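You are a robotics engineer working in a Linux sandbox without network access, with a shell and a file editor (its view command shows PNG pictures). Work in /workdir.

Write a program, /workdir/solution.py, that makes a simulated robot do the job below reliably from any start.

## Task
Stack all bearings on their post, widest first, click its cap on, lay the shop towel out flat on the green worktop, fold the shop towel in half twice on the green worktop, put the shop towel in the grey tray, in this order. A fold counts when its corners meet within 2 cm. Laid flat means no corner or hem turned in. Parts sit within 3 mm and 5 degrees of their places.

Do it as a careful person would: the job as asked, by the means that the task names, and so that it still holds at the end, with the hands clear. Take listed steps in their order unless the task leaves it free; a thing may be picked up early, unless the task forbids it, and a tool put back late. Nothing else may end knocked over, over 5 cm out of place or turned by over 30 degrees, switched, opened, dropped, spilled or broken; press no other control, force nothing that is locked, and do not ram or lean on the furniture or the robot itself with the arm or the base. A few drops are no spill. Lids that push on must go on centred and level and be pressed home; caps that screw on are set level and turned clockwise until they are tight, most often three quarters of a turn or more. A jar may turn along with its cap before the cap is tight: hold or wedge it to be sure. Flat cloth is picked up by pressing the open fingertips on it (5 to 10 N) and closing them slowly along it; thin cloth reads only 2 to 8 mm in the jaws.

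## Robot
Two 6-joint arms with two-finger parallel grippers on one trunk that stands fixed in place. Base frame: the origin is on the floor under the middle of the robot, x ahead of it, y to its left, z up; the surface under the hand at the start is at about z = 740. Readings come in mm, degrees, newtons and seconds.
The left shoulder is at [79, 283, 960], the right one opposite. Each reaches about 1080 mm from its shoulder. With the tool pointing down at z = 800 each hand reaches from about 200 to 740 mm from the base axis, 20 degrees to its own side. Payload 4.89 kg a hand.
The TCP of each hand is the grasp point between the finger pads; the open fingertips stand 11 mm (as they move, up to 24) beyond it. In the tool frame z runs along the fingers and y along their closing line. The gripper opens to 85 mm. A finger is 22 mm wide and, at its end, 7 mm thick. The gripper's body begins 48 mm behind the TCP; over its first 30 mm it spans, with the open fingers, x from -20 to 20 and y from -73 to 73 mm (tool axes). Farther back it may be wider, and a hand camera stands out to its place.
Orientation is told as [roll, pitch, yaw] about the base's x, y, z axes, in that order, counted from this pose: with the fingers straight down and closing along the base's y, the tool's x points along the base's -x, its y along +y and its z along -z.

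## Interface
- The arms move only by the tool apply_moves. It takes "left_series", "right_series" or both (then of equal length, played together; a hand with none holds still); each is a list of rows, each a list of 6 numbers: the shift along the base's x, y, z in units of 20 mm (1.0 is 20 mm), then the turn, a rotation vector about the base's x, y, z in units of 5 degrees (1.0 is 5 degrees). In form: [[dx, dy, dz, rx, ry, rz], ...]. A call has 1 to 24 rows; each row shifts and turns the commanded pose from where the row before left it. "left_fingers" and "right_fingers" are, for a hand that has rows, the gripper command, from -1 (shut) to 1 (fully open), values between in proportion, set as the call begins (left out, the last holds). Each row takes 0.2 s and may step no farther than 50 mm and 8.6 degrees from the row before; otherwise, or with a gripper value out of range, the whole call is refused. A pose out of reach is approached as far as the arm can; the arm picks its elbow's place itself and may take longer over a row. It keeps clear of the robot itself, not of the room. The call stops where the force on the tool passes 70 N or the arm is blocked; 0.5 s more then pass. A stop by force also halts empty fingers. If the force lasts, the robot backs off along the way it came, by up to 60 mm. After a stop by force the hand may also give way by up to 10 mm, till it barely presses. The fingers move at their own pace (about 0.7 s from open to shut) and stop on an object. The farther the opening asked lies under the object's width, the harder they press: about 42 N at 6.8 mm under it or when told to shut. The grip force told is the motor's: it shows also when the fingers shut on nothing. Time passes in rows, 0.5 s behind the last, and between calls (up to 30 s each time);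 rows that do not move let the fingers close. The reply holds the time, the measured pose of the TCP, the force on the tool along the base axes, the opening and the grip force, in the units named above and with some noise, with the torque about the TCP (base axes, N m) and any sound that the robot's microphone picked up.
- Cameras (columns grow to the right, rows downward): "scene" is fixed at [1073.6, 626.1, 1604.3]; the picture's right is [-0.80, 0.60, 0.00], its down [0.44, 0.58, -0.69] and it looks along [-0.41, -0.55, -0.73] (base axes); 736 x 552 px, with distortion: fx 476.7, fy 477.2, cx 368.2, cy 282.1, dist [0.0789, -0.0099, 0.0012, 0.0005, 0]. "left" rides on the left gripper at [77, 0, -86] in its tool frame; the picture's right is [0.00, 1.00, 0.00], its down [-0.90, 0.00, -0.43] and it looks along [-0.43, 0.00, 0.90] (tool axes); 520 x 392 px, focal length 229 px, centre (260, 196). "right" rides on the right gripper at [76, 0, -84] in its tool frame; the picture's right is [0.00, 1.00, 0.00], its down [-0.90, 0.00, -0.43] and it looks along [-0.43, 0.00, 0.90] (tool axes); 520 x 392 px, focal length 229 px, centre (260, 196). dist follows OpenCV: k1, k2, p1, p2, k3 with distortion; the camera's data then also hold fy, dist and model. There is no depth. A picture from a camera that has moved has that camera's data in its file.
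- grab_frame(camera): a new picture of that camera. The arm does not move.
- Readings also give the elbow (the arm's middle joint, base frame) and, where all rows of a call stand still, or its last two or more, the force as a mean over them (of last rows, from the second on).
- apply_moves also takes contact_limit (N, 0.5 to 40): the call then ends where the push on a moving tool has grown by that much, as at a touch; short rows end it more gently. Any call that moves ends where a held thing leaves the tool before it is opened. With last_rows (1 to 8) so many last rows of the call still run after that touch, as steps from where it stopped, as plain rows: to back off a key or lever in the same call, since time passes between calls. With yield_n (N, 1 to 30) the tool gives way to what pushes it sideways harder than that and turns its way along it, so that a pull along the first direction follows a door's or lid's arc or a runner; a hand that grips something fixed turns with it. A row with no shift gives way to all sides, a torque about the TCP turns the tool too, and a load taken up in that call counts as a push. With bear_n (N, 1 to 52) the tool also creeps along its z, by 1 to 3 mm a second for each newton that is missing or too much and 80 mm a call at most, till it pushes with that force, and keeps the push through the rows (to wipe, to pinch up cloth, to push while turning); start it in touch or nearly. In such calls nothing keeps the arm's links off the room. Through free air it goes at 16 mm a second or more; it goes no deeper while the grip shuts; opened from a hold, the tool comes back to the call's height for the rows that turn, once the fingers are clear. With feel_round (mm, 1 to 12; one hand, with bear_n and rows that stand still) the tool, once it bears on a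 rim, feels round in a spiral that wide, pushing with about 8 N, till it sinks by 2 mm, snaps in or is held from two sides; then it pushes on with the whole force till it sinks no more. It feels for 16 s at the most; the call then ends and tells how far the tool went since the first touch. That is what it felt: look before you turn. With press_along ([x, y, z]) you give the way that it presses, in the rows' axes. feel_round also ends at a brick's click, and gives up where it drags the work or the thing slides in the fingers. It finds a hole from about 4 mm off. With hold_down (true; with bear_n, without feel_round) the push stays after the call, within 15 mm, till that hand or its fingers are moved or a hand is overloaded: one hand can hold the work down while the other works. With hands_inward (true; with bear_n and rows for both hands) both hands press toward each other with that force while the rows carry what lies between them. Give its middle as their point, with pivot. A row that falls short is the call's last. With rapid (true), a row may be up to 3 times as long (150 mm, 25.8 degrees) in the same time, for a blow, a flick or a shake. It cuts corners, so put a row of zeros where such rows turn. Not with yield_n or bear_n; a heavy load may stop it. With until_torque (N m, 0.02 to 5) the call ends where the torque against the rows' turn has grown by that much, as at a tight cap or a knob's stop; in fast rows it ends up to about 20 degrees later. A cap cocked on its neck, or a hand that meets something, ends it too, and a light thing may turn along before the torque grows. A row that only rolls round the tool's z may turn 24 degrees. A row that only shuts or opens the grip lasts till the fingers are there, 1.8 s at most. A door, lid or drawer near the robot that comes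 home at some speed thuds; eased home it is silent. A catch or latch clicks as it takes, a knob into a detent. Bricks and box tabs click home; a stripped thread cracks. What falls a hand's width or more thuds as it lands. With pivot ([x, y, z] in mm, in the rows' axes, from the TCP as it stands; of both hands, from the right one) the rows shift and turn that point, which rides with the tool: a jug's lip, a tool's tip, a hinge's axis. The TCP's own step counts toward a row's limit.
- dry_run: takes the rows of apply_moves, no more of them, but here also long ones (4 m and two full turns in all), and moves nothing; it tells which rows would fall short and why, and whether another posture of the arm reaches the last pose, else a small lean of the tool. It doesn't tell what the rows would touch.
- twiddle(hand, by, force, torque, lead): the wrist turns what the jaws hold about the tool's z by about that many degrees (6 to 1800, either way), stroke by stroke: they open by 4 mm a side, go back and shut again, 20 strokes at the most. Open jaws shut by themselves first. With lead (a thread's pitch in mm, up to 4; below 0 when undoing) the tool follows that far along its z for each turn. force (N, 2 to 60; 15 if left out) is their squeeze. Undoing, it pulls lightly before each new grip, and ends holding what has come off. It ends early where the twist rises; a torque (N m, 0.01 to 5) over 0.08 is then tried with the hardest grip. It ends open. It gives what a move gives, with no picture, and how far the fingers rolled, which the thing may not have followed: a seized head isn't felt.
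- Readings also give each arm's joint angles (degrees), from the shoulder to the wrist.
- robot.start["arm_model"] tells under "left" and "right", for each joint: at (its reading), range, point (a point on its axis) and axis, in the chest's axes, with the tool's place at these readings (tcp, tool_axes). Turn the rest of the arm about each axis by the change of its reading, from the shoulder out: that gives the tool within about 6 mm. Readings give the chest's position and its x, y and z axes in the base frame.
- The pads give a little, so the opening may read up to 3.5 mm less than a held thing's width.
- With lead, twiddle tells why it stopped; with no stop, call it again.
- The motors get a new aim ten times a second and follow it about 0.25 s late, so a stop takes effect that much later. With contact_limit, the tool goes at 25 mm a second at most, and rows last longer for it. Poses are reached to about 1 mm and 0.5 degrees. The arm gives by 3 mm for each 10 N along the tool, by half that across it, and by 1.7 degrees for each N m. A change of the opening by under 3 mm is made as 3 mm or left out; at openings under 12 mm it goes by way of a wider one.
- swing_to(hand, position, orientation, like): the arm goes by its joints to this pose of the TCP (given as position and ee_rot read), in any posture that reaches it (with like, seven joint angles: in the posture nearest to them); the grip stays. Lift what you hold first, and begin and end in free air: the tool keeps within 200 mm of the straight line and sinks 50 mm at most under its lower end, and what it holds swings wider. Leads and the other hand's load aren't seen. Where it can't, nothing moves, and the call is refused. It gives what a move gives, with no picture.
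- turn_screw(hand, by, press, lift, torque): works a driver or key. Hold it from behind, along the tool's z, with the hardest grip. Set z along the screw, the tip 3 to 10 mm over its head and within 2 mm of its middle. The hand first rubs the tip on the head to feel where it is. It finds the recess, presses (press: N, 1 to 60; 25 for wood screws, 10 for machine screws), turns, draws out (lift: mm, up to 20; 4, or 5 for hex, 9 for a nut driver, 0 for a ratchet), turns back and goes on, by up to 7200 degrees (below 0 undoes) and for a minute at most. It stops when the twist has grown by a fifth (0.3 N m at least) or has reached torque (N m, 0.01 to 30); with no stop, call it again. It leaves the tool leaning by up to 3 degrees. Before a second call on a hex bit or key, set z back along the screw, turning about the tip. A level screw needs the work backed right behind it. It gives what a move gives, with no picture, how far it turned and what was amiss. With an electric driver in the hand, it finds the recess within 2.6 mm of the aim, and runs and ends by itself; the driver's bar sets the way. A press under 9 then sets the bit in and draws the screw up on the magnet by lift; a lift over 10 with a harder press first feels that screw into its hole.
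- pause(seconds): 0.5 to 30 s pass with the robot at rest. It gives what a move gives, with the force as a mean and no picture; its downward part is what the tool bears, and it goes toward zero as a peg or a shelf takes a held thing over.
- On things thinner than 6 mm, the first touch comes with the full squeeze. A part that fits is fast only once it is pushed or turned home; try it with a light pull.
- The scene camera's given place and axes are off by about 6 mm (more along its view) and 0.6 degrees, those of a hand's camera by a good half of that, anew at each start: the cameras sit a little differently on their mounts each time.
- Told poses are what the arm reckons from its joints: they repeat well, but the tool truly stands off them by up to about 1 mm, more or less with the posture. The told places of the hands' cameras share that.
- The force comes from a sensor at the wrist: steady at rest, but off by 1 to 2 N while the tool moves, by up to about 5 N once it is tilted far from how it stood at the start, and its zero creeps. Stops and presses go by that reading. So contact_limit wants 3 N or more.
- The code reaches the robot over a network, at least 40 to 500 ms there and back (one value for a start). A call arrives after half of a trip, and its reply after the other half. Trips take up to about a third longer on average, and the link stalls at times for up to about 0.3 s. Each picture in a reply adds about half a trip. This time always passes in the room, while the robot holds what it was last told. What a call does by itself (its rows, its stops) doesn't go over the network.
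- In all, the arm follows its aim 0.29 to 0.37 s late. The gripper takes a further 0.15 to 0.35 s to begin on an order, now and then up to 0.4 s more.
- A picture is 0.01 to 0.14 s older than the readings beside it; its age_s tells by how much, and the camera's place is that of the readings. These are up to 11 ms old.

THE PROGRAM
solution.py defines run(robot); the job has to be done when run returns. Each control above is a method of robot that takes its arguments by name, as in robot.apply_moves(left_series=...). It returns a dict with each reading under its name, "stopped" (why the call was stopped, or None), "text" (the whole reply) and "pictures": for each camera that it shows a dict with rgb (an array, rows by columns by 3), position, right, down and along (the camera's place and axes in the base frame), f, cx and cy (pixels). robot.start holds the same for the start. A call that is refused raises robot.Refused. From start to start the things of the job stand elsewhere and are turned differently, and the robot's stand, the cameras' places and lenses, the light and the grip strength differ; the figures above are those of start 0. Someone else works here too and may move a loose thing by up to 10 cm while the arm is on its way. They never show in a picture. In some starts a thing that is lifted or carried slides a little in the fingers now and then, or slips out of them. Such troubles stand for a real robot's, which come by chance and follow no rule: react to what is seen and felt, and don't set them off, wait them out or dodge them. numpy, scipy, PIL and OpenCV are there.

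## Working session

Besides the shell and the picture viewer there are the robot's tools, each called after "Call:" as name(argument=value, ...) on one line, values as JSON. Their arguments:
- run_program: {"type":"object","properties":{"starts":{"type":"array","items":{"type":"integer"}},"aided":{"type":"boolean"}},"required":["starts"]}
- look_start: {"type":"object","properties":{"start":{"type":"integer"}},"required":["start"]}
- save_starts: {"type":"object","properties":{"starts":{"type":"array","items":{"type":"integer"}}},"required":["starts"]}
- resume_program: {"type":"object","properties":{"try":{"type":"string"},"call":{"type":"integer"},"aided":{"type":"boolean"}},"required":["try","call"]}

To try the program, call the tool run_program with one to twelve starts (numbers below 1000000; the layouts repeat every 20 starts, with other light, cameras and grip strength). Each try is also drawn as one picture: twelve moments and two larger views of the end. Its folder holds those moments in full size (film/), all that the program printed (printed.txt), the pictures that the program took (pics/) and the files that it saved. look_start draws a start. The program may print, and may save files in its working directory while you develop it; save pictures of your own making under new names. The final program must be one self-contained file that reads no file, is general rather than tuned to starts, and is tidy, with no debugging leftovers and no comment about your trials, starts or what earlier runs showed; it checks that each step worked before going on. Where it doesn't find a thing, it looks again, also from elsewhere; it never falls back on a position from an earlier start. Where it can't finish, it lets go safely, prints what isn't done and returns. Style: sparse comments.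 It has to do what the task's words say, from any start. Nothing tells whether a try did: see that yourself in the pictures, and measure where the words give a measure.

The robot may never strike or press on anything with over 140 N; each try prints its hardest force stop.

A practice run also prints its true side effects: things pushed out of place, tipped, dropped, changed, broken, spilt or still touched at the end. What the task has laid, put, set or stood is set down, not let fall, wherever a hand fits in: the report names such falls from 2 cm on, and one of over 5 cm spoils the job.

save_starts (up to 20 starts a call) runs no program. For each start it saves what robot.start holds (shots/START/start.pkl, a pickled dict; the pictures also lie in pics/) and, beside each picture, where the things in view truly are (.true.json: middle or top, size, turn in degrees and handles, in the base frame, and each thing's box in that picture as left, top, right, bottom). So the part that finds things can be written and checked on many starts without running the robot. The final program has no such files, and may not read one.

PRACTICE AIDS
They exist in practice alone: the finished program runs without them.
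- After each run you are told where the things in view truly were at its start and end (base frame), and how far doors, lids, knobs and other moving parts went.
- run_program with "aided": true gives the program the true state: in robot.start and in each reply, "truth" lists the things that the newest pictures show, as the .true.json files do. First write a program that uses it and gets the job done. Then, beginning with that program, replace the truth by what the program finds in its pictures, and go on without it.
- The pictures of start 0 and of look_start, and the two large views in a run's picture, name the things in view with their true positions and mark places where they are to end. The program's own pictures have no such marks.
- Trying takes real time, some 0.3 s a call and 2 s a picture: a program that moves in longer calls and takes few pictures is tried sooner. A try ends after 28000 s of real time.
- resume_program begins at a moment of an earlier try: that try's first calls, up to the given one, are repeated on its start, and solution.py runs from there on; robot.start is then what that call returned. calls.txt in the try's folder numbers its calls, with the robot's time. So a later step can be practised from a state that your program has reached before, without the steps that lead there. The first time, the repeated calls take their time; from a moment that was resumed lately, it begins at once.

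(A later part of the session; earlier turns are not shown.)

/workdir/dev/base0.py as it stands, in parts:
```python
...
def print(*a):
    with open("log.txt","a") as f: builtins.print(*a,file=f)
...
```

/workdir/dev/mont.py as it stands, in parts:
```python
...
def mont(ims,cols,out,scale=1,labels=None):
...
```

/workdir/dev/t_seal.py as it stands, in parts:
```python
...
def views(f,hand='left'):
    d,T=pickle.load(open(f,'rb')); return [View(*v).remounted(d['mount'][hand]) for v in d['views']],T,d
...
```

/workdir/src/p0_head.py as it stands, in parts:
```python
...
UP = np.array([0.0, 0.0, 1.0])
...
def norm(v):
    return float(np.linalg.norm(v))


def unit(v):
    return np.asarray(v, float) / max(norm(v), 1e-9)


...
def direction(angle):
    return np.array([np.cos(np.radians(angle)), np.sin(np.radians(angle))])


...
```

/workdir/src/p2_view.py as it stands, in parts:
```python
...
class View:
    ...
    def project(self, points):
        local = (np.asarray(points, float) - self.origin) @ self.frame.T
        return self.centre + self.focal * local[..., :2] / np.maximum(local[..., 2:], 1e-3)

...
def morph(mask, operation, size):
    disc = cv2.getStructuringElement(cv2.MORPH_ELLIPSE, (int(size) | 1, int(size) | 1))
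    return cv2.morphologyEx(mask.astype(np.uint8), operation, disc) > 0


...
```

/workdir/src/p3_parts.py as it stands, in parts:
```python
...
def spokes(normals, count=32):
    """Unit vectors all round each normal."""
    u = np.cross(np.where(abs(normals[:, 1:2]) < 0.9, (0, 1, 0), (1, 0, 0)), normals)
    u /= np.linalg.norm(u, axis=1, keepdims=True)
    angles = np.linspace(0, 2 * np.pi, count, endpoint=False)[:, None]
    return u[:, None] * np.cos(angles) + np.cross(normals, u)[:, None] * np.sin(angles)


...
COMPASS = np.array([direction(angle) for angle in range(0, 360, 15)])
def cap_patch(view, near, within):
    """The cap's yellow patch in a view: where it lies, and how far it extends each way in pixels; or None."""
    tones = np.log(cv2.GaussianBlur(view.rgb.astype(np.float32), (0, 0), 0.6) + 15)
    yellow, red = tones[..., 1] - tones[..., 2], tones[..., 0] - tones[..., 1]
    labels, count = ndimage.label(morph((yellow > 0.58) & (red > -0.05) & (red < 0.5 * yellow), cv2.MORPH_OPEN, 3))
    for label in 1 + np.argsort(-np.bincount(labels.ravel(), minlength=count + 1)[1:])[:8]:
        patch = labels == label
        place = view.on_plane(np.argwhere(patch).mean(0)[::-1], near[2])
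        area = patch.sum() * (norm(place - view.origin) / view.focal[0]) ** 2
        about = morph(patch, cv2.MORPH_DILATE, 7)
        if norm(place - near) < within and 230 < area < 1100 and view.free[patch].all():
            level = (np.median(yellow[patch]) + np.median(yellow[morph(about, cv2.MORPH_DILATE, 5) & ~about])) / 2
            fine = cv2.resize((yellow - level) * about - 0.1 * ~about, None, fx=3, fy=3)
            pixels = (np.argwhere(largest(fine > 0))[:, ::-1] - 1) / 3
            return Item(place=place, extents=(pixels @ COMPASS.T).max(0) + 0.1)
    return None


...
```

```bash
cd /workdir; cat dev/m12.py dev/m13.py dev/build.sh dev/load.py dev/t_pk.py dev/t_seal.py; ls runs; grep -v "^      mv\|   post" runs/017_start10/log.txt | tail -40
```

```text
def xtray(job, cloth, k=0):
    rig, bench = job.rig, job.bench
    tc, ty = bench.tc, bench.ty
    c = cloth.frame[k]
    tip = c.tip + c.inward * ((cloth.edge - c.tip) @ c.inward).min()
    h = job.hold(tip, c.inward, 32, 70, 5.5); L = 255; way = ty - 135; reach = 110
    d = direction(way); turn = wrap(way - heading(-h.inward))
    def seq(P):
        p = P['right']; yaw = p[5] + turn
        return {'right': [shifted(p, *(L * 0.5 * h.inward), dz=L + 50), pose(tc - 190 * d, job.touch + L + 50, yaw), pose(tc - 190 * d, job.touch + L, yaw), pose(tc - 110 * d, job.touch + L - 50, yaw), pose(tc + reach * d, job.touch + 20, yaw)]}
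    P = job.arrange({'right': h}, {'right': turn}, seq)
    dbg_corners(rig, 'stack'); dbg('   tip', tip, c.tip)
    if P and job.hover(P, {'right': h.width}) and job.pinch({'right': h}, P):
        dbg_corners(rig, 'pinched'); dbg('   tips', tips(rig.pose('right')), rig.opening('right'))
        w = seq(P)['right']
        job.glide({'right': w[0]}, 10); dbg_corners(rig, 'carry'); dbg('   tips', tips(rig.pose('right')), rig.opening('right')); dbg_image('hang', rig.robot.grab_frame(camera='scene')['pictures']['scene']['rgb'])
        job.glide({'right': w[1]}, 12); job.glide({'right': w[2]}, 4)
        rig.follow({'right': [*np.linspace(w[2], w[3], 4), *(w[3] + eased(14)[:, None] * (w[4] - w[3]))]}); dbg_corners(rig, 'in tray')
        job.let_go(['right'], 30)
        rig.travel({'right': pose(tc + (30, 0), 1000, 0, 15)}, {'right': 85}); v = rig.look('right'); dbg_views('tray', [v], mount=rig.mount); dbg_towel('tray'); dbg_gaps('tray')
        dbg_image('cloth', Plan([v], tc - 200, tc + 200, 750).rgb)
    else: dbg('no transfer')
def run(robot):
    global TILT, LANDING, PATH
    rig, bench, job = setup(robot)
    key = int(robot.start['left_position'][0]) % 3
    TILT, LANDING = ((30, 16), (35, 12), (20, 20))[key]
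    dbg('VARIANT', TILT, LANDING)
    cloth = job.flatten(5)
    dbg('FLAT', job.is_flat(cloth))
    if not job.is_open(cloth): return
    if not job.fold(cloth, 1): dbg('no fold 1'); return
    cloth = job.survey(); dbg_gaps('fold1')
    job.slide(cloth, bench.spot + (0, 50), 90 - heading(cloth.box.axes[0]), 2)
    cloth = job.survey(); dbg_gaps('turned')
    if not job.fold(cloth, 2): dbg('no fold 2'); return
    cloth = job.survey(); dbg_gaps('fold2')
    xtray(job, cloth)
    dbg(time.time())
MODE='deep'
def shove(job, centre, goal, angle, layers, hand='right', span=70, along=0.0):
    rig = job.rig; low = TOP + tip_reach(span) + layers * LAYER - 1.5
    mid = rig.neutral_yaw(hand, (centre + goal) / 2) - angle / 2
    yaw = mid + wrap(along - mid, 90)
    at = lambda t, z: pose(centre + t * (goal - centre), z, yaw + t * angle)
    rig.travel({'left': PARK['left'], hand: at(0, low + HOVER)}, {hand: span})
    rig.move({hand: [at(0, low + dz) for dz in (40, 10, 0)]}, step=24)
    rig.follow({hand: [at(t, low) for t in eased(20)]})
    rig.move({hand: [at(1, low + 20), at(1, low + HOVER)]})
def look_tray(job):
    rig, tc = job.rig, job.bench.tc
    rig.travel({'right': pose(tc + (30, 0), 1000, 0, 15)}, {'right': 85}); v = rig.look('right'); dbg_views('tray', [v], mount=rig.mount); dbg_towel('tray'); dbg_gaps('tray')
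    dbg_image('cloth', Plan([v], tc - 200, tc + 200, 750).rgb)
def peek(job, tag):
    dbg_corners(job.rig, tag); dbg_gaps(tag); dbg('   tips', tips(job.rig.pose('right')), job.rig.opening('right'))
    dbg_image('hang', job.rig.robot.grab_frame(camera='scene')['pictures']['scene']['rgb'])
def run(robot):
    dbg_truth(robot.start)
    rig = Rig(robot)
    rig.calibrate('right')
    tc, ty, W = np.array([588., -474]), 1.0, np.array([747., -110])
    bench = Item(front=W[0] - 394, spot=np.array([622., -60]), clear=lambda p, w: True, tc=tc, ty=ty)
    job = TowelJob(rig, bench)
    cloth = job.survey(); dbg_gaps('stack')
    d = direction(ty - 90)
    if MODE in ('spine', 'deep', 'ridge'):
        shove(job, cloth.box.centre, tc - 262 * d, wrap(heading(d) - heading(cloth.box.axes[0])), 4, along=heading(cloth.box.axes[0]))
        cloth = job.survey(); dbg_gaps('staged')
        a, b = cloth.frame[0], cloth.frame[3]
        edge = (a.tip + b.tip) / 2; inward = -d
        h = {'spine': job.hold(edge, inward, 20, 50, 4), 'deep': job.hold(edge, inward, 36, 80, 5), 'ridge': job.hold(edge, inward, 60, 70, 0.6)}[MODE]
        P = job.arrange({'right': h}); p = P['right']
        job.hover(P, {'right': h.width}); job.pinch({'right': h}, P); peek(job, 'pinched')
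        job.glide({'right': shifted(p, dz=75)}, 5); peek(job, 'lifted')
        end = tc + d * (112 - (30 if MODE == 'ridge' else 0))
        job.glide({'right': pose(tc - 40 * d, job.touch + 75, p[5])}, 10); peek(job, 'half')
        job.glide({'right': pose(end, job.touch + 16, p[5])}, 12); peek(job, 'in')
        job.let_go(['right'], 36)
    look_tray(job)
#!/bin/bash
# usage: build.sh main.py  (debug build)
cd /workdir; cat dev/dbg.py src/p[0-8]*.py ${1:-src/p9_main.py} > solution.py; python3 -c "import ast;ast.parse(open('solution.py').read())"; date
import glob,sys,os,re
sys.path.insert(0,'/workdir/dev')
from mont import mont
exec(open('/workdir/dev/dbg.py').read())
def dbg(*a): print(*[round(float(x), 2) if isinstance(x, (float, _np.floating)) else x for x in a])
exec(''.join(open(f).read() for f in sorted(glob.glob('/workdir/src/p*.py'))))
import sys,pickle,cv2,numpy as np
sys.path.insert(0,'/workdir/dev')
from mont import mont
ims=[];lab=[]
for f in sys.argv[3:]:
    d,T=pickle.load(open(f,'rb'))
    for k,(p,tool,o) in enumerate(d['views']):
        ims.append(np.ascontiguousarray(p['rgb'][...,::-1])); lab.append(f.split('/')[-1][:-4]+f' {k}')
mont(ims,int(sys.argv[1]),'/workdir/pics/m.png',float(sys.argv[2]),lab)
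exec(open('/workdir/dev/load.py').read())
def views(f,hand='left'):
    d,T=pickle.load(open(f,'rb')); return [View(*v).remounted(d['mount'][hand]) for v in d['views']],T,d
def true_pose(T,p):
    t=T[p.name]; c=np.array(t['centre']); n=UP.copy(); B=np.array(T['bearing post']['centre'][:2])+(85,40)
    if t['tilt']>4:
        rel = (c[:2] - B) / (160, 105); k = np.argmax(abs(rel)); out = np.zeros(2); out[k] = np.sign(rel[k])
        n = np.r_[np.sin(np.radians(t['tilt'])) * out, np.cos(np.radians(t['tilt']))]
    return c+n*p.height/2,n
if __name__=='__main__':
  R={p.name:[] for p in BEARINGS}
  for f in glob.glob('runs/01[13]_*/overview_00.pkl')+glob.glob('runs/016*/board_00.pkl'):
    V,T,d=views(f)
    if 'overview' in f: V=V[::2]
    for p in BEARINGS:
        if p.name not in T: continue
        top,n=true_pose(T,p); g=fit_face(V,p,top,(.5,.5,.02),n,6)
        ring = g.top + (p.width + p.bore) / 4 * spokes(g.normal[None])
        for v in V:
            s=v.sample(ring,v.tones())[0]
            if np.isfinite(s).all(): m=s.mean(0); R[p.name].append([m[0]-m[1],m[1]-m[2],m.mean(),face_support([v],p,np.r_[g.top,g.normal[:2]/g.normal[2]][None])[0]])
  np.set_printoptions(precision=2)
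  for k,r in R.items(): print(k,len(r),*np.percentile(r,[0,50,100],axis=0).T)
002_start10
003_start1
003_start14
003_start4
004_start1
004_start4
005_start0
005_start12
005_start13
005_start16
005_start18
005_start2
005_start5
005_start9
006_start16
007_start0
007_start13
007_start16
007_start2
007_start5
007_start9
008_start9
009_start0
010_start3
011_start0
011_start12
011_start16
011_start18
011_start3
011_start9
012_start9
013_start0
013_start12
013_start16
013_start18
013_start3
013_start9
014_start16
015_start16
016_start0
016_start9
017_start10
017_start18
017_start5
   FIT held red-s n37 [473.8 139.3 827.9] tilt 0 score 1.19 err [-0.2  0.3  0.9] ttilt 0 [ 0.6 -0.4  0.1]
   over [0.2 0.4 0. ] 0.14 -0.18
   aim [-0.4  0.4]
   seated 0.72
   FIT on post red-s n39 [473.4 140.1 810. ] tilt 2 score 1.03 err [ 0.4  0.1 -1. ] ttilt 0 [ 0.1  0.5 -1. ] [1.03, 1.02, 0.98]
survey green-sealed bearing 230.9 [('gre', array([504., 218., 758.]), 1.21), ('ora', array([571., 207., 757.]), 1.05), ('bro', array([626., 193., 756.]), 1.13)]
   FIT close green n44 [504.  219.4 754. ] tilt 2 score 1.08 err [1.  1.4 0. ] ttilt 0 [1.08, 0.66, 0.79]
   FIT down green n45 [503.4 219.  755. ] tilt 1 score 1.21 err [0.4 1.  1. ] ttilt 0
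   take green-sealed bearing [508.6 222.1 776.2   0.   33.   30. ] 48 short -0.39 shift [-0.5 -0.4]
   FIT held green n46 [566.3 139.  893.4] tilt 5 score 1.16 err [-0.7 -0.   0.4] ttilt 0 [-1.6 -0.2  1.6]
   FIT held green n47 [473.2 140.5 837.8] tilt 5 score 1.2 err [0.2 0.5 0.8] ttilt 0 [-0.2  0.9 -0.6]
   over [ 0.6 -0.   0. ] 0.14 -0.03
   aim [ 0.8 -0.8]
   seated 0.87
   FIT on post green n49 [473.7 139.7 821.8] tilt 2 score 1.08 err [ 0.7  0.7 -0.2] ttilt 0 [ 0.6  0.3 -0.7] [1.08, 1.07, 1.03]
survey orange-sealed bearing 279.8 [('ora', array([570., 207., 758.]), 1.01), ('bro', array([626., 193., 756.]), 1.11)]
   FIT close orang n54 [570.6 207.  752.4] tilt 2 score 1.02 err [ 0.6  0.  -1.6] ttilt 0 [1.02, 0.91]
   FIT down orang n55 [569.1 206.8 754.9] tilt 0 score 1.13 err [-0.9 -0.2  0.9] ttilt 0
   take orange-sealed bearing [575.4 204.3 776.4   0.   33.  -30. ] 45 short 0.27 shift [-1.5 -0.3]
   FIT held orang n56 [569.3 139.8 891.8] tilt 4 score 1.05 err [-0.7  0.8  0.8] ttilt 1 [ 0.8 -0.   0.6]
   FIT held orang n57 [473.8 139.4 848. ] tilt 4 score 1.16 err [-0.2  0.4  1. ] ttilt 0 [ 0.4  0.1 -0.5]
   over [ 0.5 -0.1  0. ] 0.14 0.49
   aim [ 0.1 -0.3]
   seated 1.29
   FIT on post orang n59 [473.8 139.6 832. ] tilt 2 score 1.02 err [-0.2  0.6 -1. ] ttilt 0 [ 0.5  0.2 -1. ] [1.02, 1.01, 0.99]
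survey brown-sealed bearing 326.7 [('bro', array([626., 193., 756.]), 1.13)]
   FIT close brown n64 [625.3 192.9 752.6] tilt 4 score 1.11 err [ 0.3 -0.1 -0.4] ttilt 0 [1.11]
   FIT down brown n65 [625.  193.1 753.7] tilt 0 score 1.21 err [-0.   0.1  0.7] ttilt 0
   take brown-sealed bearing [630.9 191.5 776.8   0.   33.  -15. ] 39 short -0.91 shift [-0.4  0.1]
   FIT held brown n66 [569.  140.2 892.1] tilt 2 score 1.17 err [0.  0.2 1.1] ttilt 1 [-0.3  0.3  1.7]
   FIT held brown n67 [472.9 140.4 855.1] tilt 1 score 1.18 err [-0.1  0.4  1.1] ttilt 0 [-0.7  0.7 -0. ]
   over [ 0.2 -0.2  0. ] 0.14 0.17
   aim [ 0.6 -0.3]
   seated 0.87
   FIT on post brown n69 [473.7 139.5 841. ] tilt 4 score 1.02 err [-0.3  0.5 -1. ] ttilt 0 [ 0.  -0.2 -1. ] [1.02, 1.02, 1.0]
   end contrast 0.47 1 0.99
   FIT cap cap n74 [351.8 224.6 749.9] tilt 173 score 0.0 err [-0.2  0.6  0.9] ttilt 180 0.38
   take cap [369.7 229.4 765.8   0.   55.   15. ] 39 short -0.56 shift [0.1 0.3]
UNFINISHED the cap is not on the post
1798199198.8
```

```bash
cd /workdir; cat > dev/t_cap.py <<'EOF'
exec(open('/workdir/dev/t_seal.py').read().split("if __name__")[0])
np.set_printoptions(precision=2)
run=sys.argv[1]; ids=[int(a) for a in sys.argv[2:]]
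ims=[];lab=[]
for i in ids:
    V,T,d=views(f'runs/{run}/look_{i:02d}.pkl'); v=V[0]; t=T['keeper cap']; c=np.array(t['centre'])
    print(i,v.tool.round(),t)
    px=v.project(c); x,y=px.astype(int)
    im=np.pad(v.rgb,((60,60),(60,60),(0,0)))[y+60-40:y+60+40,x+60-40:x+60+40]
    ims.append(cv2.resize(np.ascontiguousarray(im[...,::-1]),None,fx=4,fy=4,interpolation=cv2.INTER_CUBIC)); lab.append(str(i))
mont(ims,4,'/workdir/pics/m.png',1.0,lab)
EOF
python3 dev/t_cap.py 017_start10 73 74 79 80 81 85 86 87; ls runs/017_start10/look* | wc -l
```

```text
73 [368. 224. 820.   0.  33.   0.] {'name': 'keeper cap', 'centre': [352.0, 224.0, 749.0], 'size': [24.0, 24.0, 18.0], 'yaw': -150.0, 'tilt': 180, 'foot_top_z': [740.0, 758.0]}
74 [354. 223. 824.   0.  -0.   0.] {'name': 'keeper cap', 'centre': [352.0, 224.0, 749.0], 'size': [24.0, 24.0, 18.0], 'yaw': -150.0, 'tilt': 180, 'foot_top_z': [740.0, 758.0]}
79 [660. 210. 820.   0.  33.  -0.] {'name': 'keeper cap', 'centre': [645.0, 208.0, 761.0], 'size': [24.0, 24.0, 18.0], 'yaw': 180.0, 'tilt': 90, 'foot_top_z': [749.0, 774.0]}
80 [649. 210. 824.   0.   0.  -0.] {'name': 'keeper cap', 'centre': [645.0, 208.0, 761.0], 'size': [24.0, 24.0, 18.0], 'yaw': 180.0, 'tilt': 90, 'foot_top_z': [749.0, 774.0]}
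81 [623. 164. 816.   0.  -0.  64.] {'name': 'keeper cap', 'centre': [645.0, 208.0, 761.0], 'size': [24.0, 24.0, 18.0], 'yaw': 180.0, 'tilt': 90, 'foot_top_z': [749.0, 774.0]}
85 [659. 210. 820.   0.  33.   0.] {'name': 'keeper cap', 'centre': [645.0, 208.0, 761.0], 'size': [24.0, 24.0, 18.0], 'yaw': 180.0, 'tilt': 90, 'foot_top_z': [749.0, 774.0]}
86 [645. 211. 823.  -0.  -0.   0.] {'name': 'keeper cap', 'centre': [645.0, 208.0, 761.0], 'size': [24.0, 24.0, 18.0], 'yaw': 180.0, 'tilt': 90, 'foot_top_z': [749.0, 774.0]}
87 [624. 254. 816.   0.   0. -64.] {'name': 'keeper cap', 'centre': [645.0, 208.0, 761.0], 'size': [24.0, 24.0, 18.0], 'yaw': 180.0, 'tilt': 90, 'foot_top_z': [749.0, 774.0]}
112
```

View /workdir/pics/m.png

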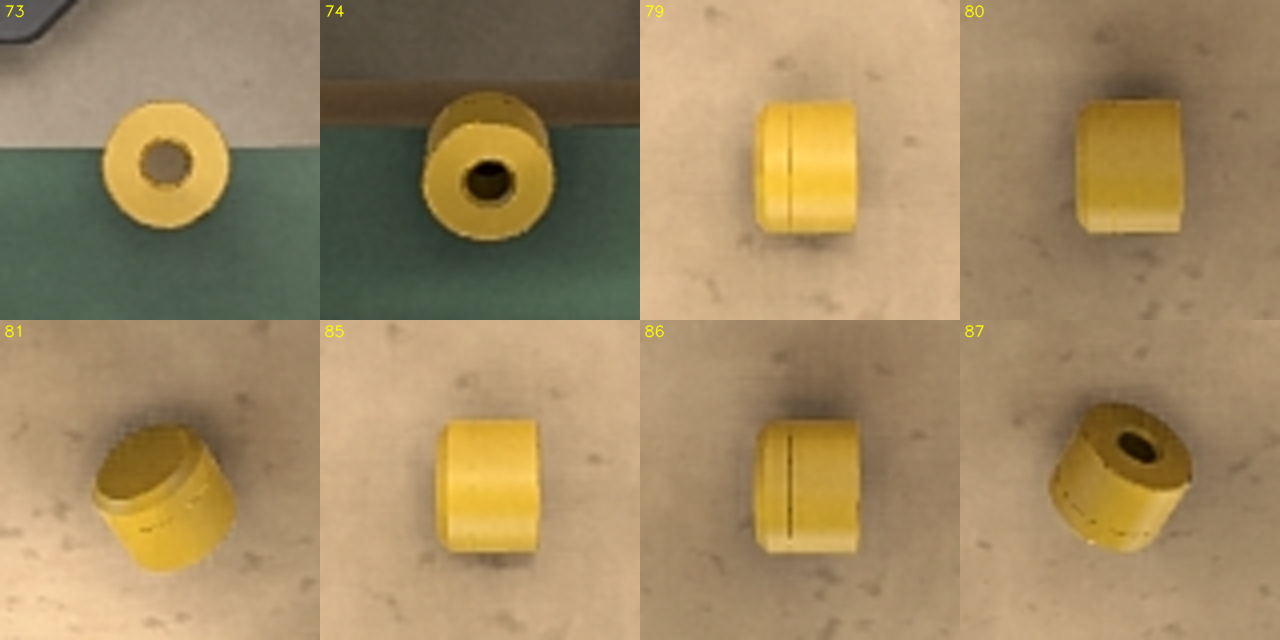

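```bash
cd /workdir; cat > dev/t_cap2.py <<'EOF'
exec(open('/workdir/dev/t_seal.py').read().split("if __name__")[0])
np.set_printoptions(precision=2)
def fit(views, near, within, axes_to_try, rims):
    seen = [(view, patch) for view in views if (patch := cap_patch(view, near, within))]
    def misfit(guess):
        axis = unit(guess[3:])
        points = (guess[:3] + rims[:, :1, None] * spokes(axis[None]) + rims[:, 1:, None] * axis).reshape(-1, 3)
        off = [(view.project(points) @ COMPASS.T).max(0) - patch.extents for view, patch in seen]
        return np.r_[np.concatenate(off) / 0.4, norm(guess[3:]) - 1, (guess[2] - near[2]) / 4]
    fits = [least_squares(misfit, np.r_[seen[0][1].place, unit(axis + (0.05, 0.03, 0.02))], loss="soft_l1", max_nfev=40) for axis in axes_to_try]
    return len(seen), sorted([(round(f.cost/len(f.fun),2), f.x[:3].round(1), unit(f.x[3:]), round(f.fun[:-2].mean()*0.4,2)) for f in fits], key=lambda a:a[0])[:3]
for ids in ((73,74),(79,80),(79,80,81),(85,86,87)):
    V=[]
    for i in ids:
        v,T,d=views(f'runs/017_start10/look_{i:02d}.pkl'); V+=v
    c=np.array(T['keeper cap']['centre']); print(ids,c)
    lv=[np.r_[direction(a),0] for a in range(0,360,45)]
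    for rims in (np.array([(12, 7.8), (10.8, 9), (12, -7.8), (10.8, -9)]),np.array([(12, 7), (10, 9), (12, -9)])):
        print('  ',fit(V,c,25,[UP,-UP,*lv],rims))
    for v in V:
        p=cap_patch(v,c,25); print(p and p.place)
EOF
python3 dev/t_cap2.py
```

```text
(73, 74) [352. 224. 749.]
   (2, [(np.float64(0.37), array([351.8, 224.6, 749.8]), array([ 0.13, -0.02,  0.99]), np.float64(-0.23)), (np.float64(0.37), array([351.8, 224.6, 749.8]), array([-0.13,  0.02, -0.99]), np.float64(-0.23)), (np.float64(0.37), array([351.8, 224.6, 749.8]), array([ 0.13, -0.02,  0.99]), np.float64(-0.23))])
   (2, [(np.float64(0.31), array([351.9, 224.6, 750.7]), array([ 0.13, -0.02,  0.99]), np.float64(-0.2)), (np.float64(0.31), array([351.7, 224.6, 748.7]), array([-0.13,  0.02, -0.99]), np.float64(-0.2)), (np.float64(1.4), array([351.6, 224.6, 748.6]), array([-0.93,  0.1 ,  0.36]), np.float64(0.32))])
[352.4  224.09 749.  ]
[352.22 224.73 749.  ]
(79, 80) [645. 208. 761.]
   (2, [(np.float64(0.84), array([645.6, 209. , 757.7]), array([0.02, 1.  , 0.02]), np.float64(0.44)), (np.float64(0.84), array([645.6, 209. , 757.7]), array([0.02, 1.  , 0.02]), np.float64(0.44)), (np.float64(0.84), array([645.6, 209. , 757.7]), array([-0.02, -1.  , -0.02]), np.float64(0.44))])
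   (2, [(np.float64(0.98), array([645.6, 208.4, 757.6]), array([-0.02, -1.  ,  0.04]), np.float64(0.53)), (np.float64(0.98), array([645.6, 208.4, 757.6]), array([-0.02, -1.  ,  0.04]), np.float64(0.53)), (np.float64(1.09), array([645.6, 209.5, 757.1]), array([-0.  ,  1.  ,  0.07]), np.float64(0.53))])
[645.67 208.72 761.  ]
[643.88 208.83 761.  ]
(79, 80, 81) [645. 208. 761.]
   (3, [(np.float64(1.6), array([645.2, 209.4, 762.1]), array([-0.  ,  1.  ,  0.05]), np.float64(0.82)), (np.float64(1.6), array([645.2, 209.4, 762.1]), array([-0.  ,  1.  ,  0.05]), np.float64(0.82)), (np.float64(1.6), array([645.2, 209.5, 762. ]), array([ 0.  , -1.  , -0.05]), np.float64(0.81))])
   (3, [(np.float64(1.66), array([645.4, 209. , 761.4]), array([-0.01, -1.  , -0.02]), np.float64(0.86)), (np.float64(1.66), array([645.4, 208.9, 761.4]), array([-0.01, -1.  , -0.02]), np.float64(0.86)), (np.float64(1.98), array([645.1, 210. , 762.3]), array([-0.01,  1.  ,  0.08]), np.float64(0.96))])
[645.67 208.72 761.  ]
[643.88 208.83 761.  ]
[645.99 211.61 761.  ]
(85, 86, 87) [645. 208. 761.]
   (3, [(np.float64(1.68), array([644.8, 208.6, 759. ]), array([ 0.  ,  1.  , -0.03]), np.float64(0.56)), (np.float64(1.68), array([644.8, 208.6, 759. ]), array([ 0.  ,  1.  , -0.02]), np.float64(0.56)), (np.float64(1.68), array([644.8, 208.6, 759. ]), array([ 0.01,  1.  , -0.03]), np.float64(0.56))])
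   (3, [(np.float64(1.75), array([644.8, 209.1, 758.6]), array([-0.01,  1.  ,  0.03]), np.float64(0.66)), (np.float64(1.76), array([644.8, 209.1, 758.6]), array([-0.01,  1.  ,  0.02]), np.float64(0.66)), (np.float64(1.76), array([644.8, 209.2, 758.6]), array([-0.01,  1.  ,  0.03]), np.float64(0.67))])
[645.59 208.82 761.  ]
[643.66 208.85 761.  ]
[642.94 209.3  761.  ]
```

```bash
cd /workdir; python3 - <<'EOF'
import re
s=open('src/p3_parts.py').read()
s=s.replace('''            level = (np.median(yellow[patch]) + np.median(yellow[morph(about, cv2.MORPH_DILATE, 5) & ~about])) / 2
            fine = cv2.resize((yellow - level) * about - 0.1 * ~about, None, fx=3, fy=3)
''','''            blue = np.exp(-yellow)
            level = (np.median(blue[patch]) + np.median(blue[morph(about, cv2.MORPH_DILATE, 5) & ~about])) / 2
            fine = cv2.resize((level - blue) * about - 0.1 * ~about, None, fx=3, fy=3)
''')
open('src/p3_parts.py','w').write(s)
EOF
python3 dev/t_cap2.py | grep -v "^\["
```

```text
(73, 74) [352. 224. 749.]
   (2, [(np.float64(0.63), array([351.7, 224.5, 750.4]), array([ 0.16, -0.01,  0.99]), np.float64(-0.36)), (np.float64(0.63), array([351.8, 224.6, 750.4]), array([-0.15,  0.02, -0.99]), np.float64(-0.37)), (np.float64(0.63), array([351.7, 224.5, 750.4]), array([ 0.16, -0.01,  0.99]), np.float64(-0.36))])
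   (2, [(np.float64(0.55), array([351.6, 224.6, 749.2]), array([-0.16,  0.01, -0.99]), np.float64(-0.32)), (np.float64(0.56), array([351.9, 224.5, 751.1]), array([ 0.15, -0.02,  0.99]), np.float64(-0.33)), (np.float64(1.47), array([351.5, 224.6, 749.1]), array([-0.92,  0.1 ,  0.38]), np.float64(0.14))])
(79, 80) [645. 208. 761.]
   (2, [(np.float64(0.49), array([645.6, 209.1, 758.5]), array([0.01, 1.  , 0.08]), np.float64(0.28)), (np.float64(0.49), array([645.6, 209.1, 758.5]), array([0.01, 1.  , 0.08]), np.float64(0.28)), (np.float64(0.49), array([645.6, 209.1, 758.5]), array([ 0.  , -1.  , -0.09]), np.float64(0.28))])
   (2, [(np.float64(0.64), array([645.6, 208.4, 758.5]), array([-0.03, -1.  ,  0.03]), np.float64(0.33)), (np.float64(0.64), array([645.6, 208.3, 758.3]), array([-0.04, -1.  ,  0.08]), np.float64(0.35)), (np.float64(0.72), array([645.7, 209.5, 758. ]), array([0.  , 1.  , 0.09]), np.float64(0.35))])
(79, 80, 81) [645. 208. 761.]
   (3, [(np.float64(1.19), array([645.1, 209.4, 762.3]), array([0.01, 1.  , 0.06]), np.float64(0.56)), (np.float64(1.19), array([645.1, 209.4, 762.3]), array([0.01, 1.  , 0.06]), np.float64(0.56)), (np.float64(1.19), array([645.1, 209.4, 762.3]), array([ 0.  , -1.  , -0.06]), np.float64(0.56))])
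   (3, [(np.float64(1.23), array([645.3, 208.8, 761.8]), array([-0.01, -1.  , -0.01]), np.float64(0.61)), (np.float64(1.23), array([645.3, 208.8, 761.8]), array([-0.01, -1.  , -0.01]), np.float64(0.61)), (np.float64(1.56), array([645.1, 210. , 762.5]), array([-0.01,  1.  ,  0.09]), np.float64(0.7))])
(85, 86, 87) [645. 208. 761.]
   (3, [(np.float64(1.46), array([644.8, 208.6, 759.2]), array([ 0.02,  1.  , -0.04]), np.float64(0.31)), (np.float64(1.46), array([644.8, 208.6, 759.2]), array([ 0.03,  1.  , -0.05]), np.float64(0.31)), (np.float64(1.46), array([644.8, 208.5, 759.1]), array([-0.05, -0.99,  0.09]), np.float64(0.32))])
   (3, [(np.float64(1.5), array([644.8, 209.3, 758.9]), array([-0.02,  1.  ,  0.06]), np.float64(0.47)), (np.float64(1.5), array([644.8, 209.3, 758.9]), array([-0.02,  1.  ,  0.06]), np.float64(0.47)), (np.float64(1.58), array([645. , 208. , 759.3]), array([-0.03, -0.99,  0.1 ]), np.float64(0.44))])
```

```bash
cd /workdir; cat > dev/t_cap3.py <<'EOF'
exec(open('/workdir/dev/t_seal.py').read().split("if __name__")[0])
np.set_printoptions(precision=2)
run=sys.argv[1]; ids=[int(a) for a in sys.argv[2:]]
ims=[];lab=[]
for i in ids:
    V,T,d=views(f'runs/{run}/look_{i:02d}.pkl'); v=V[0]; t=T['keeper cap']; c=np.array(t['centre'])
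    px=v.project(c); x,y=px.astype(int)
    tones = np.log(cv2.GaussianBlur(v.rgb.astype(np.float32), (0, 0), 0.6) + 15)
    yellow, red = tones[..., 1] - tones[..., 2], tones[..., 0] - tones[..., 1]
    p=cap_patch(v,c,25)
    for im in (v.rgb[...,::-1], np.dstack([np.clip(yellow*150,0,255)]*3).astype('uint8')):
        im=np.pad(im,((60,60),(60,60),(0,0)))[y+60-40:y+60+40,x+60-40:x+60+40]
        im=cv2.resize(np.ascontiguousarray(im),None,fx=4,fy=4,interpolation=cv2.INTER_CUBIC)
        if p:
            pts=[np.linalg.solve(np.array([COMPASS[k],COMPASS[(k+1)%24]]),[p.extents[k],p.extents[(k+1)%24]]) for k in range(24)]
            cv2.polylines(im,[((np.array(pts)-(x-40,y-40)+.5)*4).astype(int)],True,(0,0,255),1)
        ims.append(im); lab.append(str(i))
mont(ims,4,'/workdir/pics/m.png',1.0,lab)
EOF
python3 dev/t_cap3.py 017_start10 79 80 81 86 87 74
```

```text
(no output)
```

View /workdir/pics/m.png

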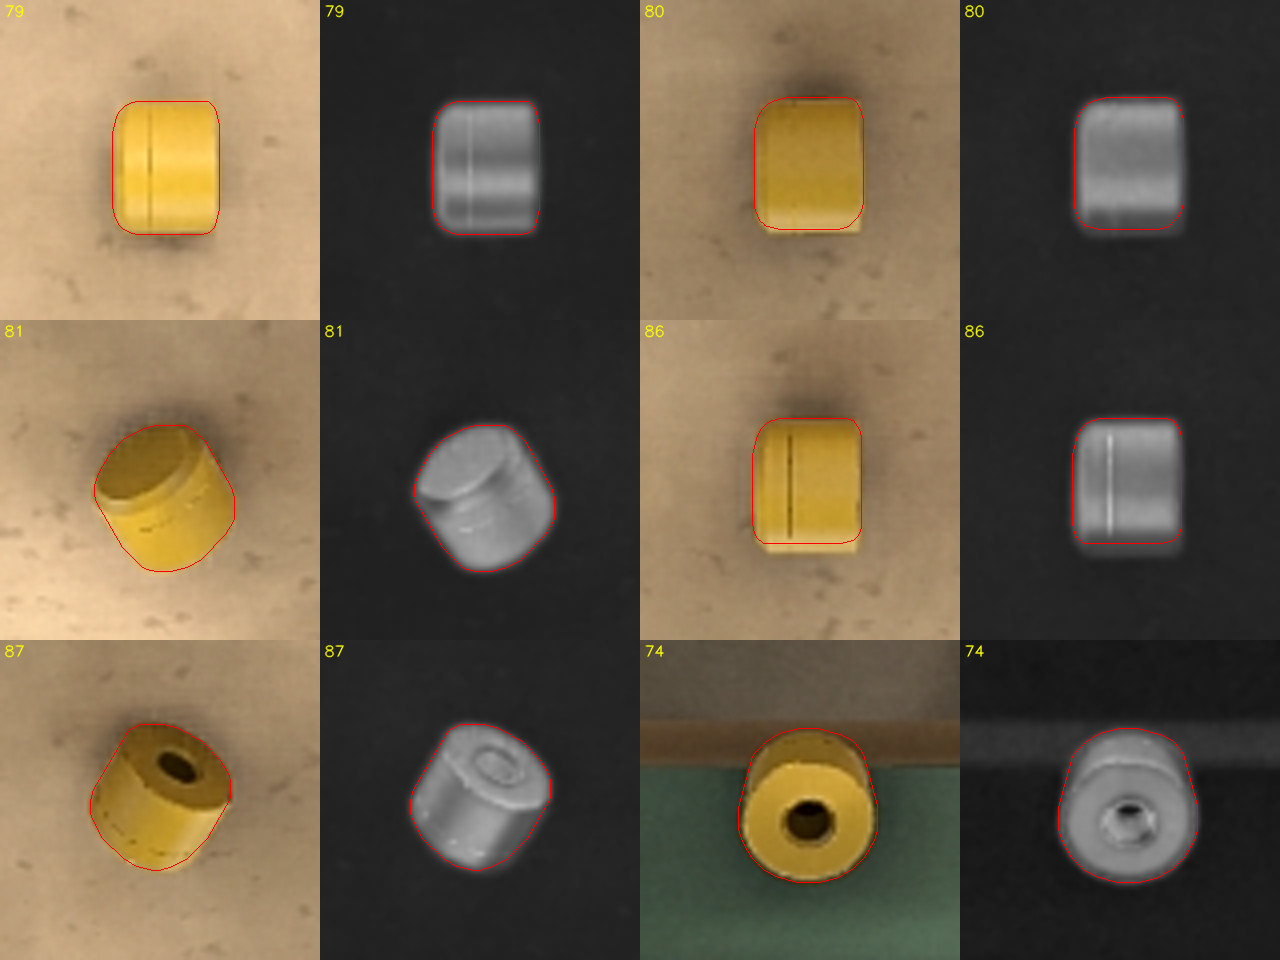

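```bash
cd /workdir; grep -v "   post" runs/017_start5/log.txt | awk '/on post brown/{f=1} f' | head -60 | cut -c1-260; python3 - <<'EOF'
import json,glob
for s in range(20):
    T={}
    for f in glob.glob(f'shots/{s}/**/*.true.json',recursive=True):
        d=json.load(open(f))
        for t in (d['things'] if isinstance(d,dict) else d): T[t['name']]=t
    c=T.get('keeper cap',{}); p=T.get('bearing post',{})
    near=[(n[:5],t['centre'][:2],t['tilt']) for n,t in T.items() if 'sealed' in n and t['centre'][0]<330]
    print(s,'post',p.get('centre'),'cap',c.get('centre'),c.get('tilt'),c.get('yaw'),near)
EOF
```

```text
   FIT on post brown n69 [371.3 188.9 841.5] tilt 4 score 0.94 err [-0.7 -0.1 -0.5] ttilt 0 [ 0.2  0.3 -0.5] [0.94, 0.93, 0.91]
      mv 322.0 1   |l [468.2 188.5 913.9   0.3  32.8   0.1] F[-0.2 -0.7 -0.2] o85.1/0 
      mv 323.8 1 {'l': 85}  |l [427.9 229.4 915.9  -0.1  22.1   0.3] F[-0.2 -0.8  0.5] o85.1/0 
      mv 326.2 2 {'l': 85}  |l [555.4 230.8 916.3  -0.1  22.   -0.3] F[-0.1 -1.3  0.1] o85.1/0 
      mv 328.6 3 {'l': 85}  |l [697.  230.5 916.1  -0.1  22.    0.3] F[ 0.  -1.1  0.4] o85.1/0 
   dry: left hand would fall short: row 5, 6 (row 5: the arm would meet the robot's body; short by 40.0 mm and 0.0 degrees; another posture of the arm reaches the last pose)
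      mv 331.5 9 {'l': 85}  |l [ 269.9  215.7  914.6    0.5   33.5 -135.2] F[-1.9 -1.  -0.5] o85.1/0 
      mv 333.6 2   |l [ 269.9  215.7  819.6   -0.2   32.8 -135. ] F[-1.3 -1.2 -0.4] o85.1/0 
      mv 335.4 5   |l [ 278.8  225.3  824.4   -0.2   -0.3 -135.3] F[-0.7 -1.2 -0.3] o85.1/0 
      mv 336.9 2   |l [ 278.8  225.4  914.2   -0.1   -0.1 -135.2] F[-0.2 -1.3 -0.2] o85.1/0 
      mv 339.4 9 {'l': 85}  |l [227.6 223.8 914.1  -0.2  -0.2  -1.6] F[-0.5 -1.  -0.1] o85.1/0 
      mv 340.8 3   |l [227.3 223.3 810.5  -0.1   0.1  -1.7] F[-0.2 -0.6 -0.2] o85.1/0 
      mv 342.4 3   |l [226.9 223.8 913.6  -0.1  -0.1  -1.7] F[-0.4 -0.8 -0.7] o85.1/0 
      mv 344.1 4 {'l': 85}  |l [452.5 189.5 916.3   0.   22.4  -0.2] F[-0.4 -1.5  0.3] o85.1/0 
      mv 345.4 2 {'l': 85}  |l [581.4 190.  915.8   0.4  22.1  -0.1] F[-0.8 -1.3  0.6] o85.1/0 
      mv 346.9 3 {'l': 85}  |l [721.7 189.4 916.5  -0.1  21.7   0.2] F[-0.4 -1.3  0.1] o85.1/0 
   dry: left hand would fall short: row 5, 6 (row 5: the arm would meet the robot's body; short by 43.0 mm and 0.0 degrees; another posture of the arm reaches the last pose)
      mv 350.0 9 {'l': 85}  |l [ 270.1  216.9  913.4    0.    32.9 -135.2] F[-1.3 -0.7 -0.6] o85.1/0 
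      mv 351.3 2   |l [ 269.7  215.9  820.7    0.    33.3 -134.7] F[-1.8 -1.3  0.3] o85.1/0 
      mv 353.1 5   |l [ 278.2  224.7  823.6   -0.1   -0.2 -135.1] F[-0.7 -1.5 -0.3] o85.1/0 
      mv 354.6 2   |l [ 278.3  226.   914.4    0.1    0.  -135. ] F[-1.1 -1.1 -0.4] o85.1/0 
      mv 357.1 9 {'l': 85}  |l [227.2 222.9 914.1   0.   -0.3  -1.5] F[-0.3 -1.6 -0.1] o85.1/0 
      mv 358.5 3   |l [227.7 222.6 811.6  -0.3   0.1  -1.1] F[-0.6 -1.1  0.1] o85.1/0 
      mv 360.0 3   |l [227.1 222.4 913.5  -0.4  -0.1  -1.1] F[-0.7 -1.3 -0.1] o85.1/0 
      mv 361.3 3 {'l': 85}  |l [395.8 339.9 915.8   0.1  22.2  -0.1] F[ 0.  -1.5  0.3] o85.1/0 
      mv 363.8 3 {'l': 85}  |l [541.7 340.1 915.9   0.1  22.2  -0.1] F[-0.1 -1.1  0.2] o85.1/0 
      mv 365.3 3 {'l': 85}  |l [691.5 340.2 916.2  -0.2  22.    0.2] F[-0.4 -2.  -0.1] o85.1/0 
      mv 366.9 3 {'l': 85}  |l [838.8 339.4 914.7   0.2  22.   -0.1] F[-0.3 -1.6 -0.5] o85.1/0 
      mv 368.5 3 {'l': 85}  |l [837.8 215.8 916.4   0.1  21.5   0.2] F[-0.3 -1.1  0.2] o85.1/0 
      mv 371.1 3 {'l': 85}  |l [692.3 170.  916.2   0.1  22.   -0.2] F[-0.5 -1.5  0.6] o85.1/0 
      mv 372.7 3 {'l': 85}  |l [542.  169.7 915.3   0.   22.    0.2] F[-0.2 -1.2 -0.1] o85.1/0 
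      mv 374.2 3 {'l': 85}  |l [395.3 169.8 915.7  -0.4  22.   -0.3] F[-0.1 -1.2  0.1] o85.1/0 
      mv 375.7 3 {'l': 85}  |l [394.8 -30.7 916.8   0.5  22.1   0.2] F[ 0.  -0.6  0.2] o85.1/0 
      mv 377.3 3 {'l': 85}  |l [543.3 -29.9 915.5  -0.3  21.9   0.1] F[-0.5 -1.6  0.8] o85.1/0 
      mv 378.8 3 {'l': 85}  |l [690.3 -30.3 917.    0.   22.1  -0.4] F[-0.8 -1.   0.6] o85.1/0 
      mv 380.3 3 {'l': 85}  |l [739.2 -30.2 915.5   0.   21.8   0.2] F[-0.8 -1.5  1.2] o85.1/0 
   dry: left hand would fall short: row 6, 7 (row 6: the arm would meet the robot's body; short by 41.0 mm and 0.0 degrees; another posture of the arm reaches the last pose)
      mv 384.6 9 {'l': 85}  |l [ 271.   216.8  914.5   -0.2   33.  -135.3] F[-1.9 -1.4  0. ] o85.1/0 
      mv 385.8 2   |l [ 269.3  217.3  820.3    0.1   33.  -134.9] F[-1.4 -1.3  0.5] o85.1/0 
      mv 388.6 5   |l [ 278.4  227.8  823.1   -0.1    0.2 -135.1] F[-0.9 -1.8  0.1] o85.1/0 
      mv 390.1 2   |l [ 278.1  227.9  913.9    0.1    0.3 -135.1] F[-0.4 -1.1  0.1] o85.1/0 
      mv 392.6 9 {'l': 85}  |l [227.1 223.1 914.   -0.2  -0.2  -1.5] F[ 0.  -1.3 -0.1] o85.1/0 
      mv 393.9 3   |l [228.  223.8 810.9   0.1   0.2  -2.1] F[-0.4 -1.3  0.4] o85.1/0 
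      mv 395.5 3   |l [227.4 223.5 913.8   0.    0.   -2. ] F[-0.6 -1.  -0.2] o85.1/0 
      mv 397.7 3 {'l': 85}  |l [395.1 339.2 917.    0.   21.9  -0.2] F[ 0.1 -1.1  0.2] o85.1/0 
      mv 399.4 3 {'l': 85}  |l [543.  339.8 915.5   0.1  22.    0.2] F[-0.7 -0.5 -0.1] o85.1/0 
      mv 401.8 3 {'l': 85}  |l [691.3 340.2 916.    0.1  22.    0.3] F[-0.4 -1.2  0.4] o85.1/0 
      mv 403.2 3 {'l': 85}  |l [838.8 340.2 915.9  -0.2  22.2  -0.4] F[-0.3 -0.4  0.5] o85.1/0 
      mv 404.7 3 {'l': 85}  |l [837.6 214.9 915.3   0.1  21.6   0.2] F[-0.7 -1.3 -0.3] o85.1/0 
      mv 407.2 3 {'l': 85}  |l [691.7 170.7 916.    0.   22.1  -0.2] F[-0.5 -1.   0.2] o85.1/0 
      mv 408.9 3 {'l': 85}  |l [542.3 169.8 915.6   0.   21.8   0.3] F[ 0.2 -1.   0.4] o85.1/0 
      mv 410.4 3 {'l': 85}  |l [395.  169.8 915.8   0.   21.9  -0.2] F[ 0.  -0.9  0.6] o85.1/0 
      mv 411.9 3 {'l': 85}  |l [395.4 -31.  916.3   0.4  22.1  -0.2] F[-0.4 -1.3 -0.1] o85.1/0 
      mv 413.5 3 {'l': 85}  |l [543.4 -29.4 916.   -0.4  22.4   0.2] F[-0.5 -0.5  0.1] o85.1/0 
      mv 415.9 3 {'l': 85}  |l [690.2 -31.3 916.2   0.   21.8   0.2] F[-0.9 -0.9  0.3] o85.1/0 
      mv 417.4 3 {'l': 85}  |l [741.5 -29.8 915.1  -0.1  21.7   0.2] F[-0.1 -1.2  0.5] o85.1/0 
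   dry: left hand would fall short: row 6, 7 (row 6: the arm would meet the robot's body; short by 41.0 mm and 0.0 degrees; another posture of the arm reaches the last pose)
      mv 420.9 9 {'l': 85}  |l [ 268.2  217.3  914.8    0.    33.1 -135.4] F[-2.2 -1.2 -0.8] o85.1/0 
      mv 422.1 2   |l [ 270.3  217.   820.7   -0.2   33.1 -134.9] F[-1.3 -1.  -0.3] o85.1/0 
      mv 424.0 5   |l [ 278.   225.5  824.1   -0.1   -0.4 -135.1] F[-0.4 -1.4 -0.5] o85.1/0 
0 post [523.0, 140.0, 804.0] cap [478.0, 225.0, 758.0] 0 77.0 []
1 post [473.0, 90.0, 804.0] cap [386.0, 146.0, 749.0] 0 171.0 []
2 post [423.0, 190.0, 804.0] cap [469.0, 111.0, 749.0] 0 68.0 []
3 post [473.0, 40.0, 804.0] cap [731.0, 176.0, 749.0] 0 -28.0 []
4 post [473.0, 190.0, 804.0] cap [474.0, 269.0, 758.0] 0 -70.0 []
5 post [373.0, 190.0, 804.0] cap [278.0, 225.0, 752.0] 90 87.0 []
6 post [373.0, 90.0, 804.0] cap [310.0, 213.0, 758.0] 0 -73.0 []
7 post [473.0, 240.0, 804.0] cap None None None []
8 post [473.0, 140.0, 804.0] cap [452.0, 304.0, 752.0] 90 9.0 []
9 post [373.0, 140.0, 804.0] cap [622.0, 295.0, 753.0] 28 85.0 [('green', [291.0, 186.0], 24)]
10 post [473.0, 140.0, 804.0] cap [352.0, 224.0, 749.0] 180 -150.0 []
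11 post [373.0, 190.0, 804.0] cap [325.0, 353.0, 752.0] 90 -2.0 []
12 post [373.0, 190.0, 804.0] cap [282.0, 240.0, 752.0] 90 91.0 []
13 post [473.0, 90.0, 804.0] cap [396.0, 246.0, 753.0] 28 -129.0 []
14 post [473.0, 140.0, 804.0] cap [402.0, 276.0, 758.0] 0 2.0 []
15 post [423.0, 90.0, 804.0] cap [339.0, 105.0, 754.0] 32 -49.0 []
16 post [473.0, 240.0, 804.0] cap [416.0, 356.0, 758.0] 0 14.0 []
17 post [373.0, 90.0, 804.0] cap [305.0, 231.0, 758.0] 0 76.0 []
18 post None cap [377.0, 61.0, 749.0] 0 2.0 [('blue-', [316.0, 292.0], 19), ('green', [244.0, 284.0], 22)]
19 post [523.0, 140.0, 804.0] cap [510.0, 300.0, 752.0] 90 -2.0 []
```

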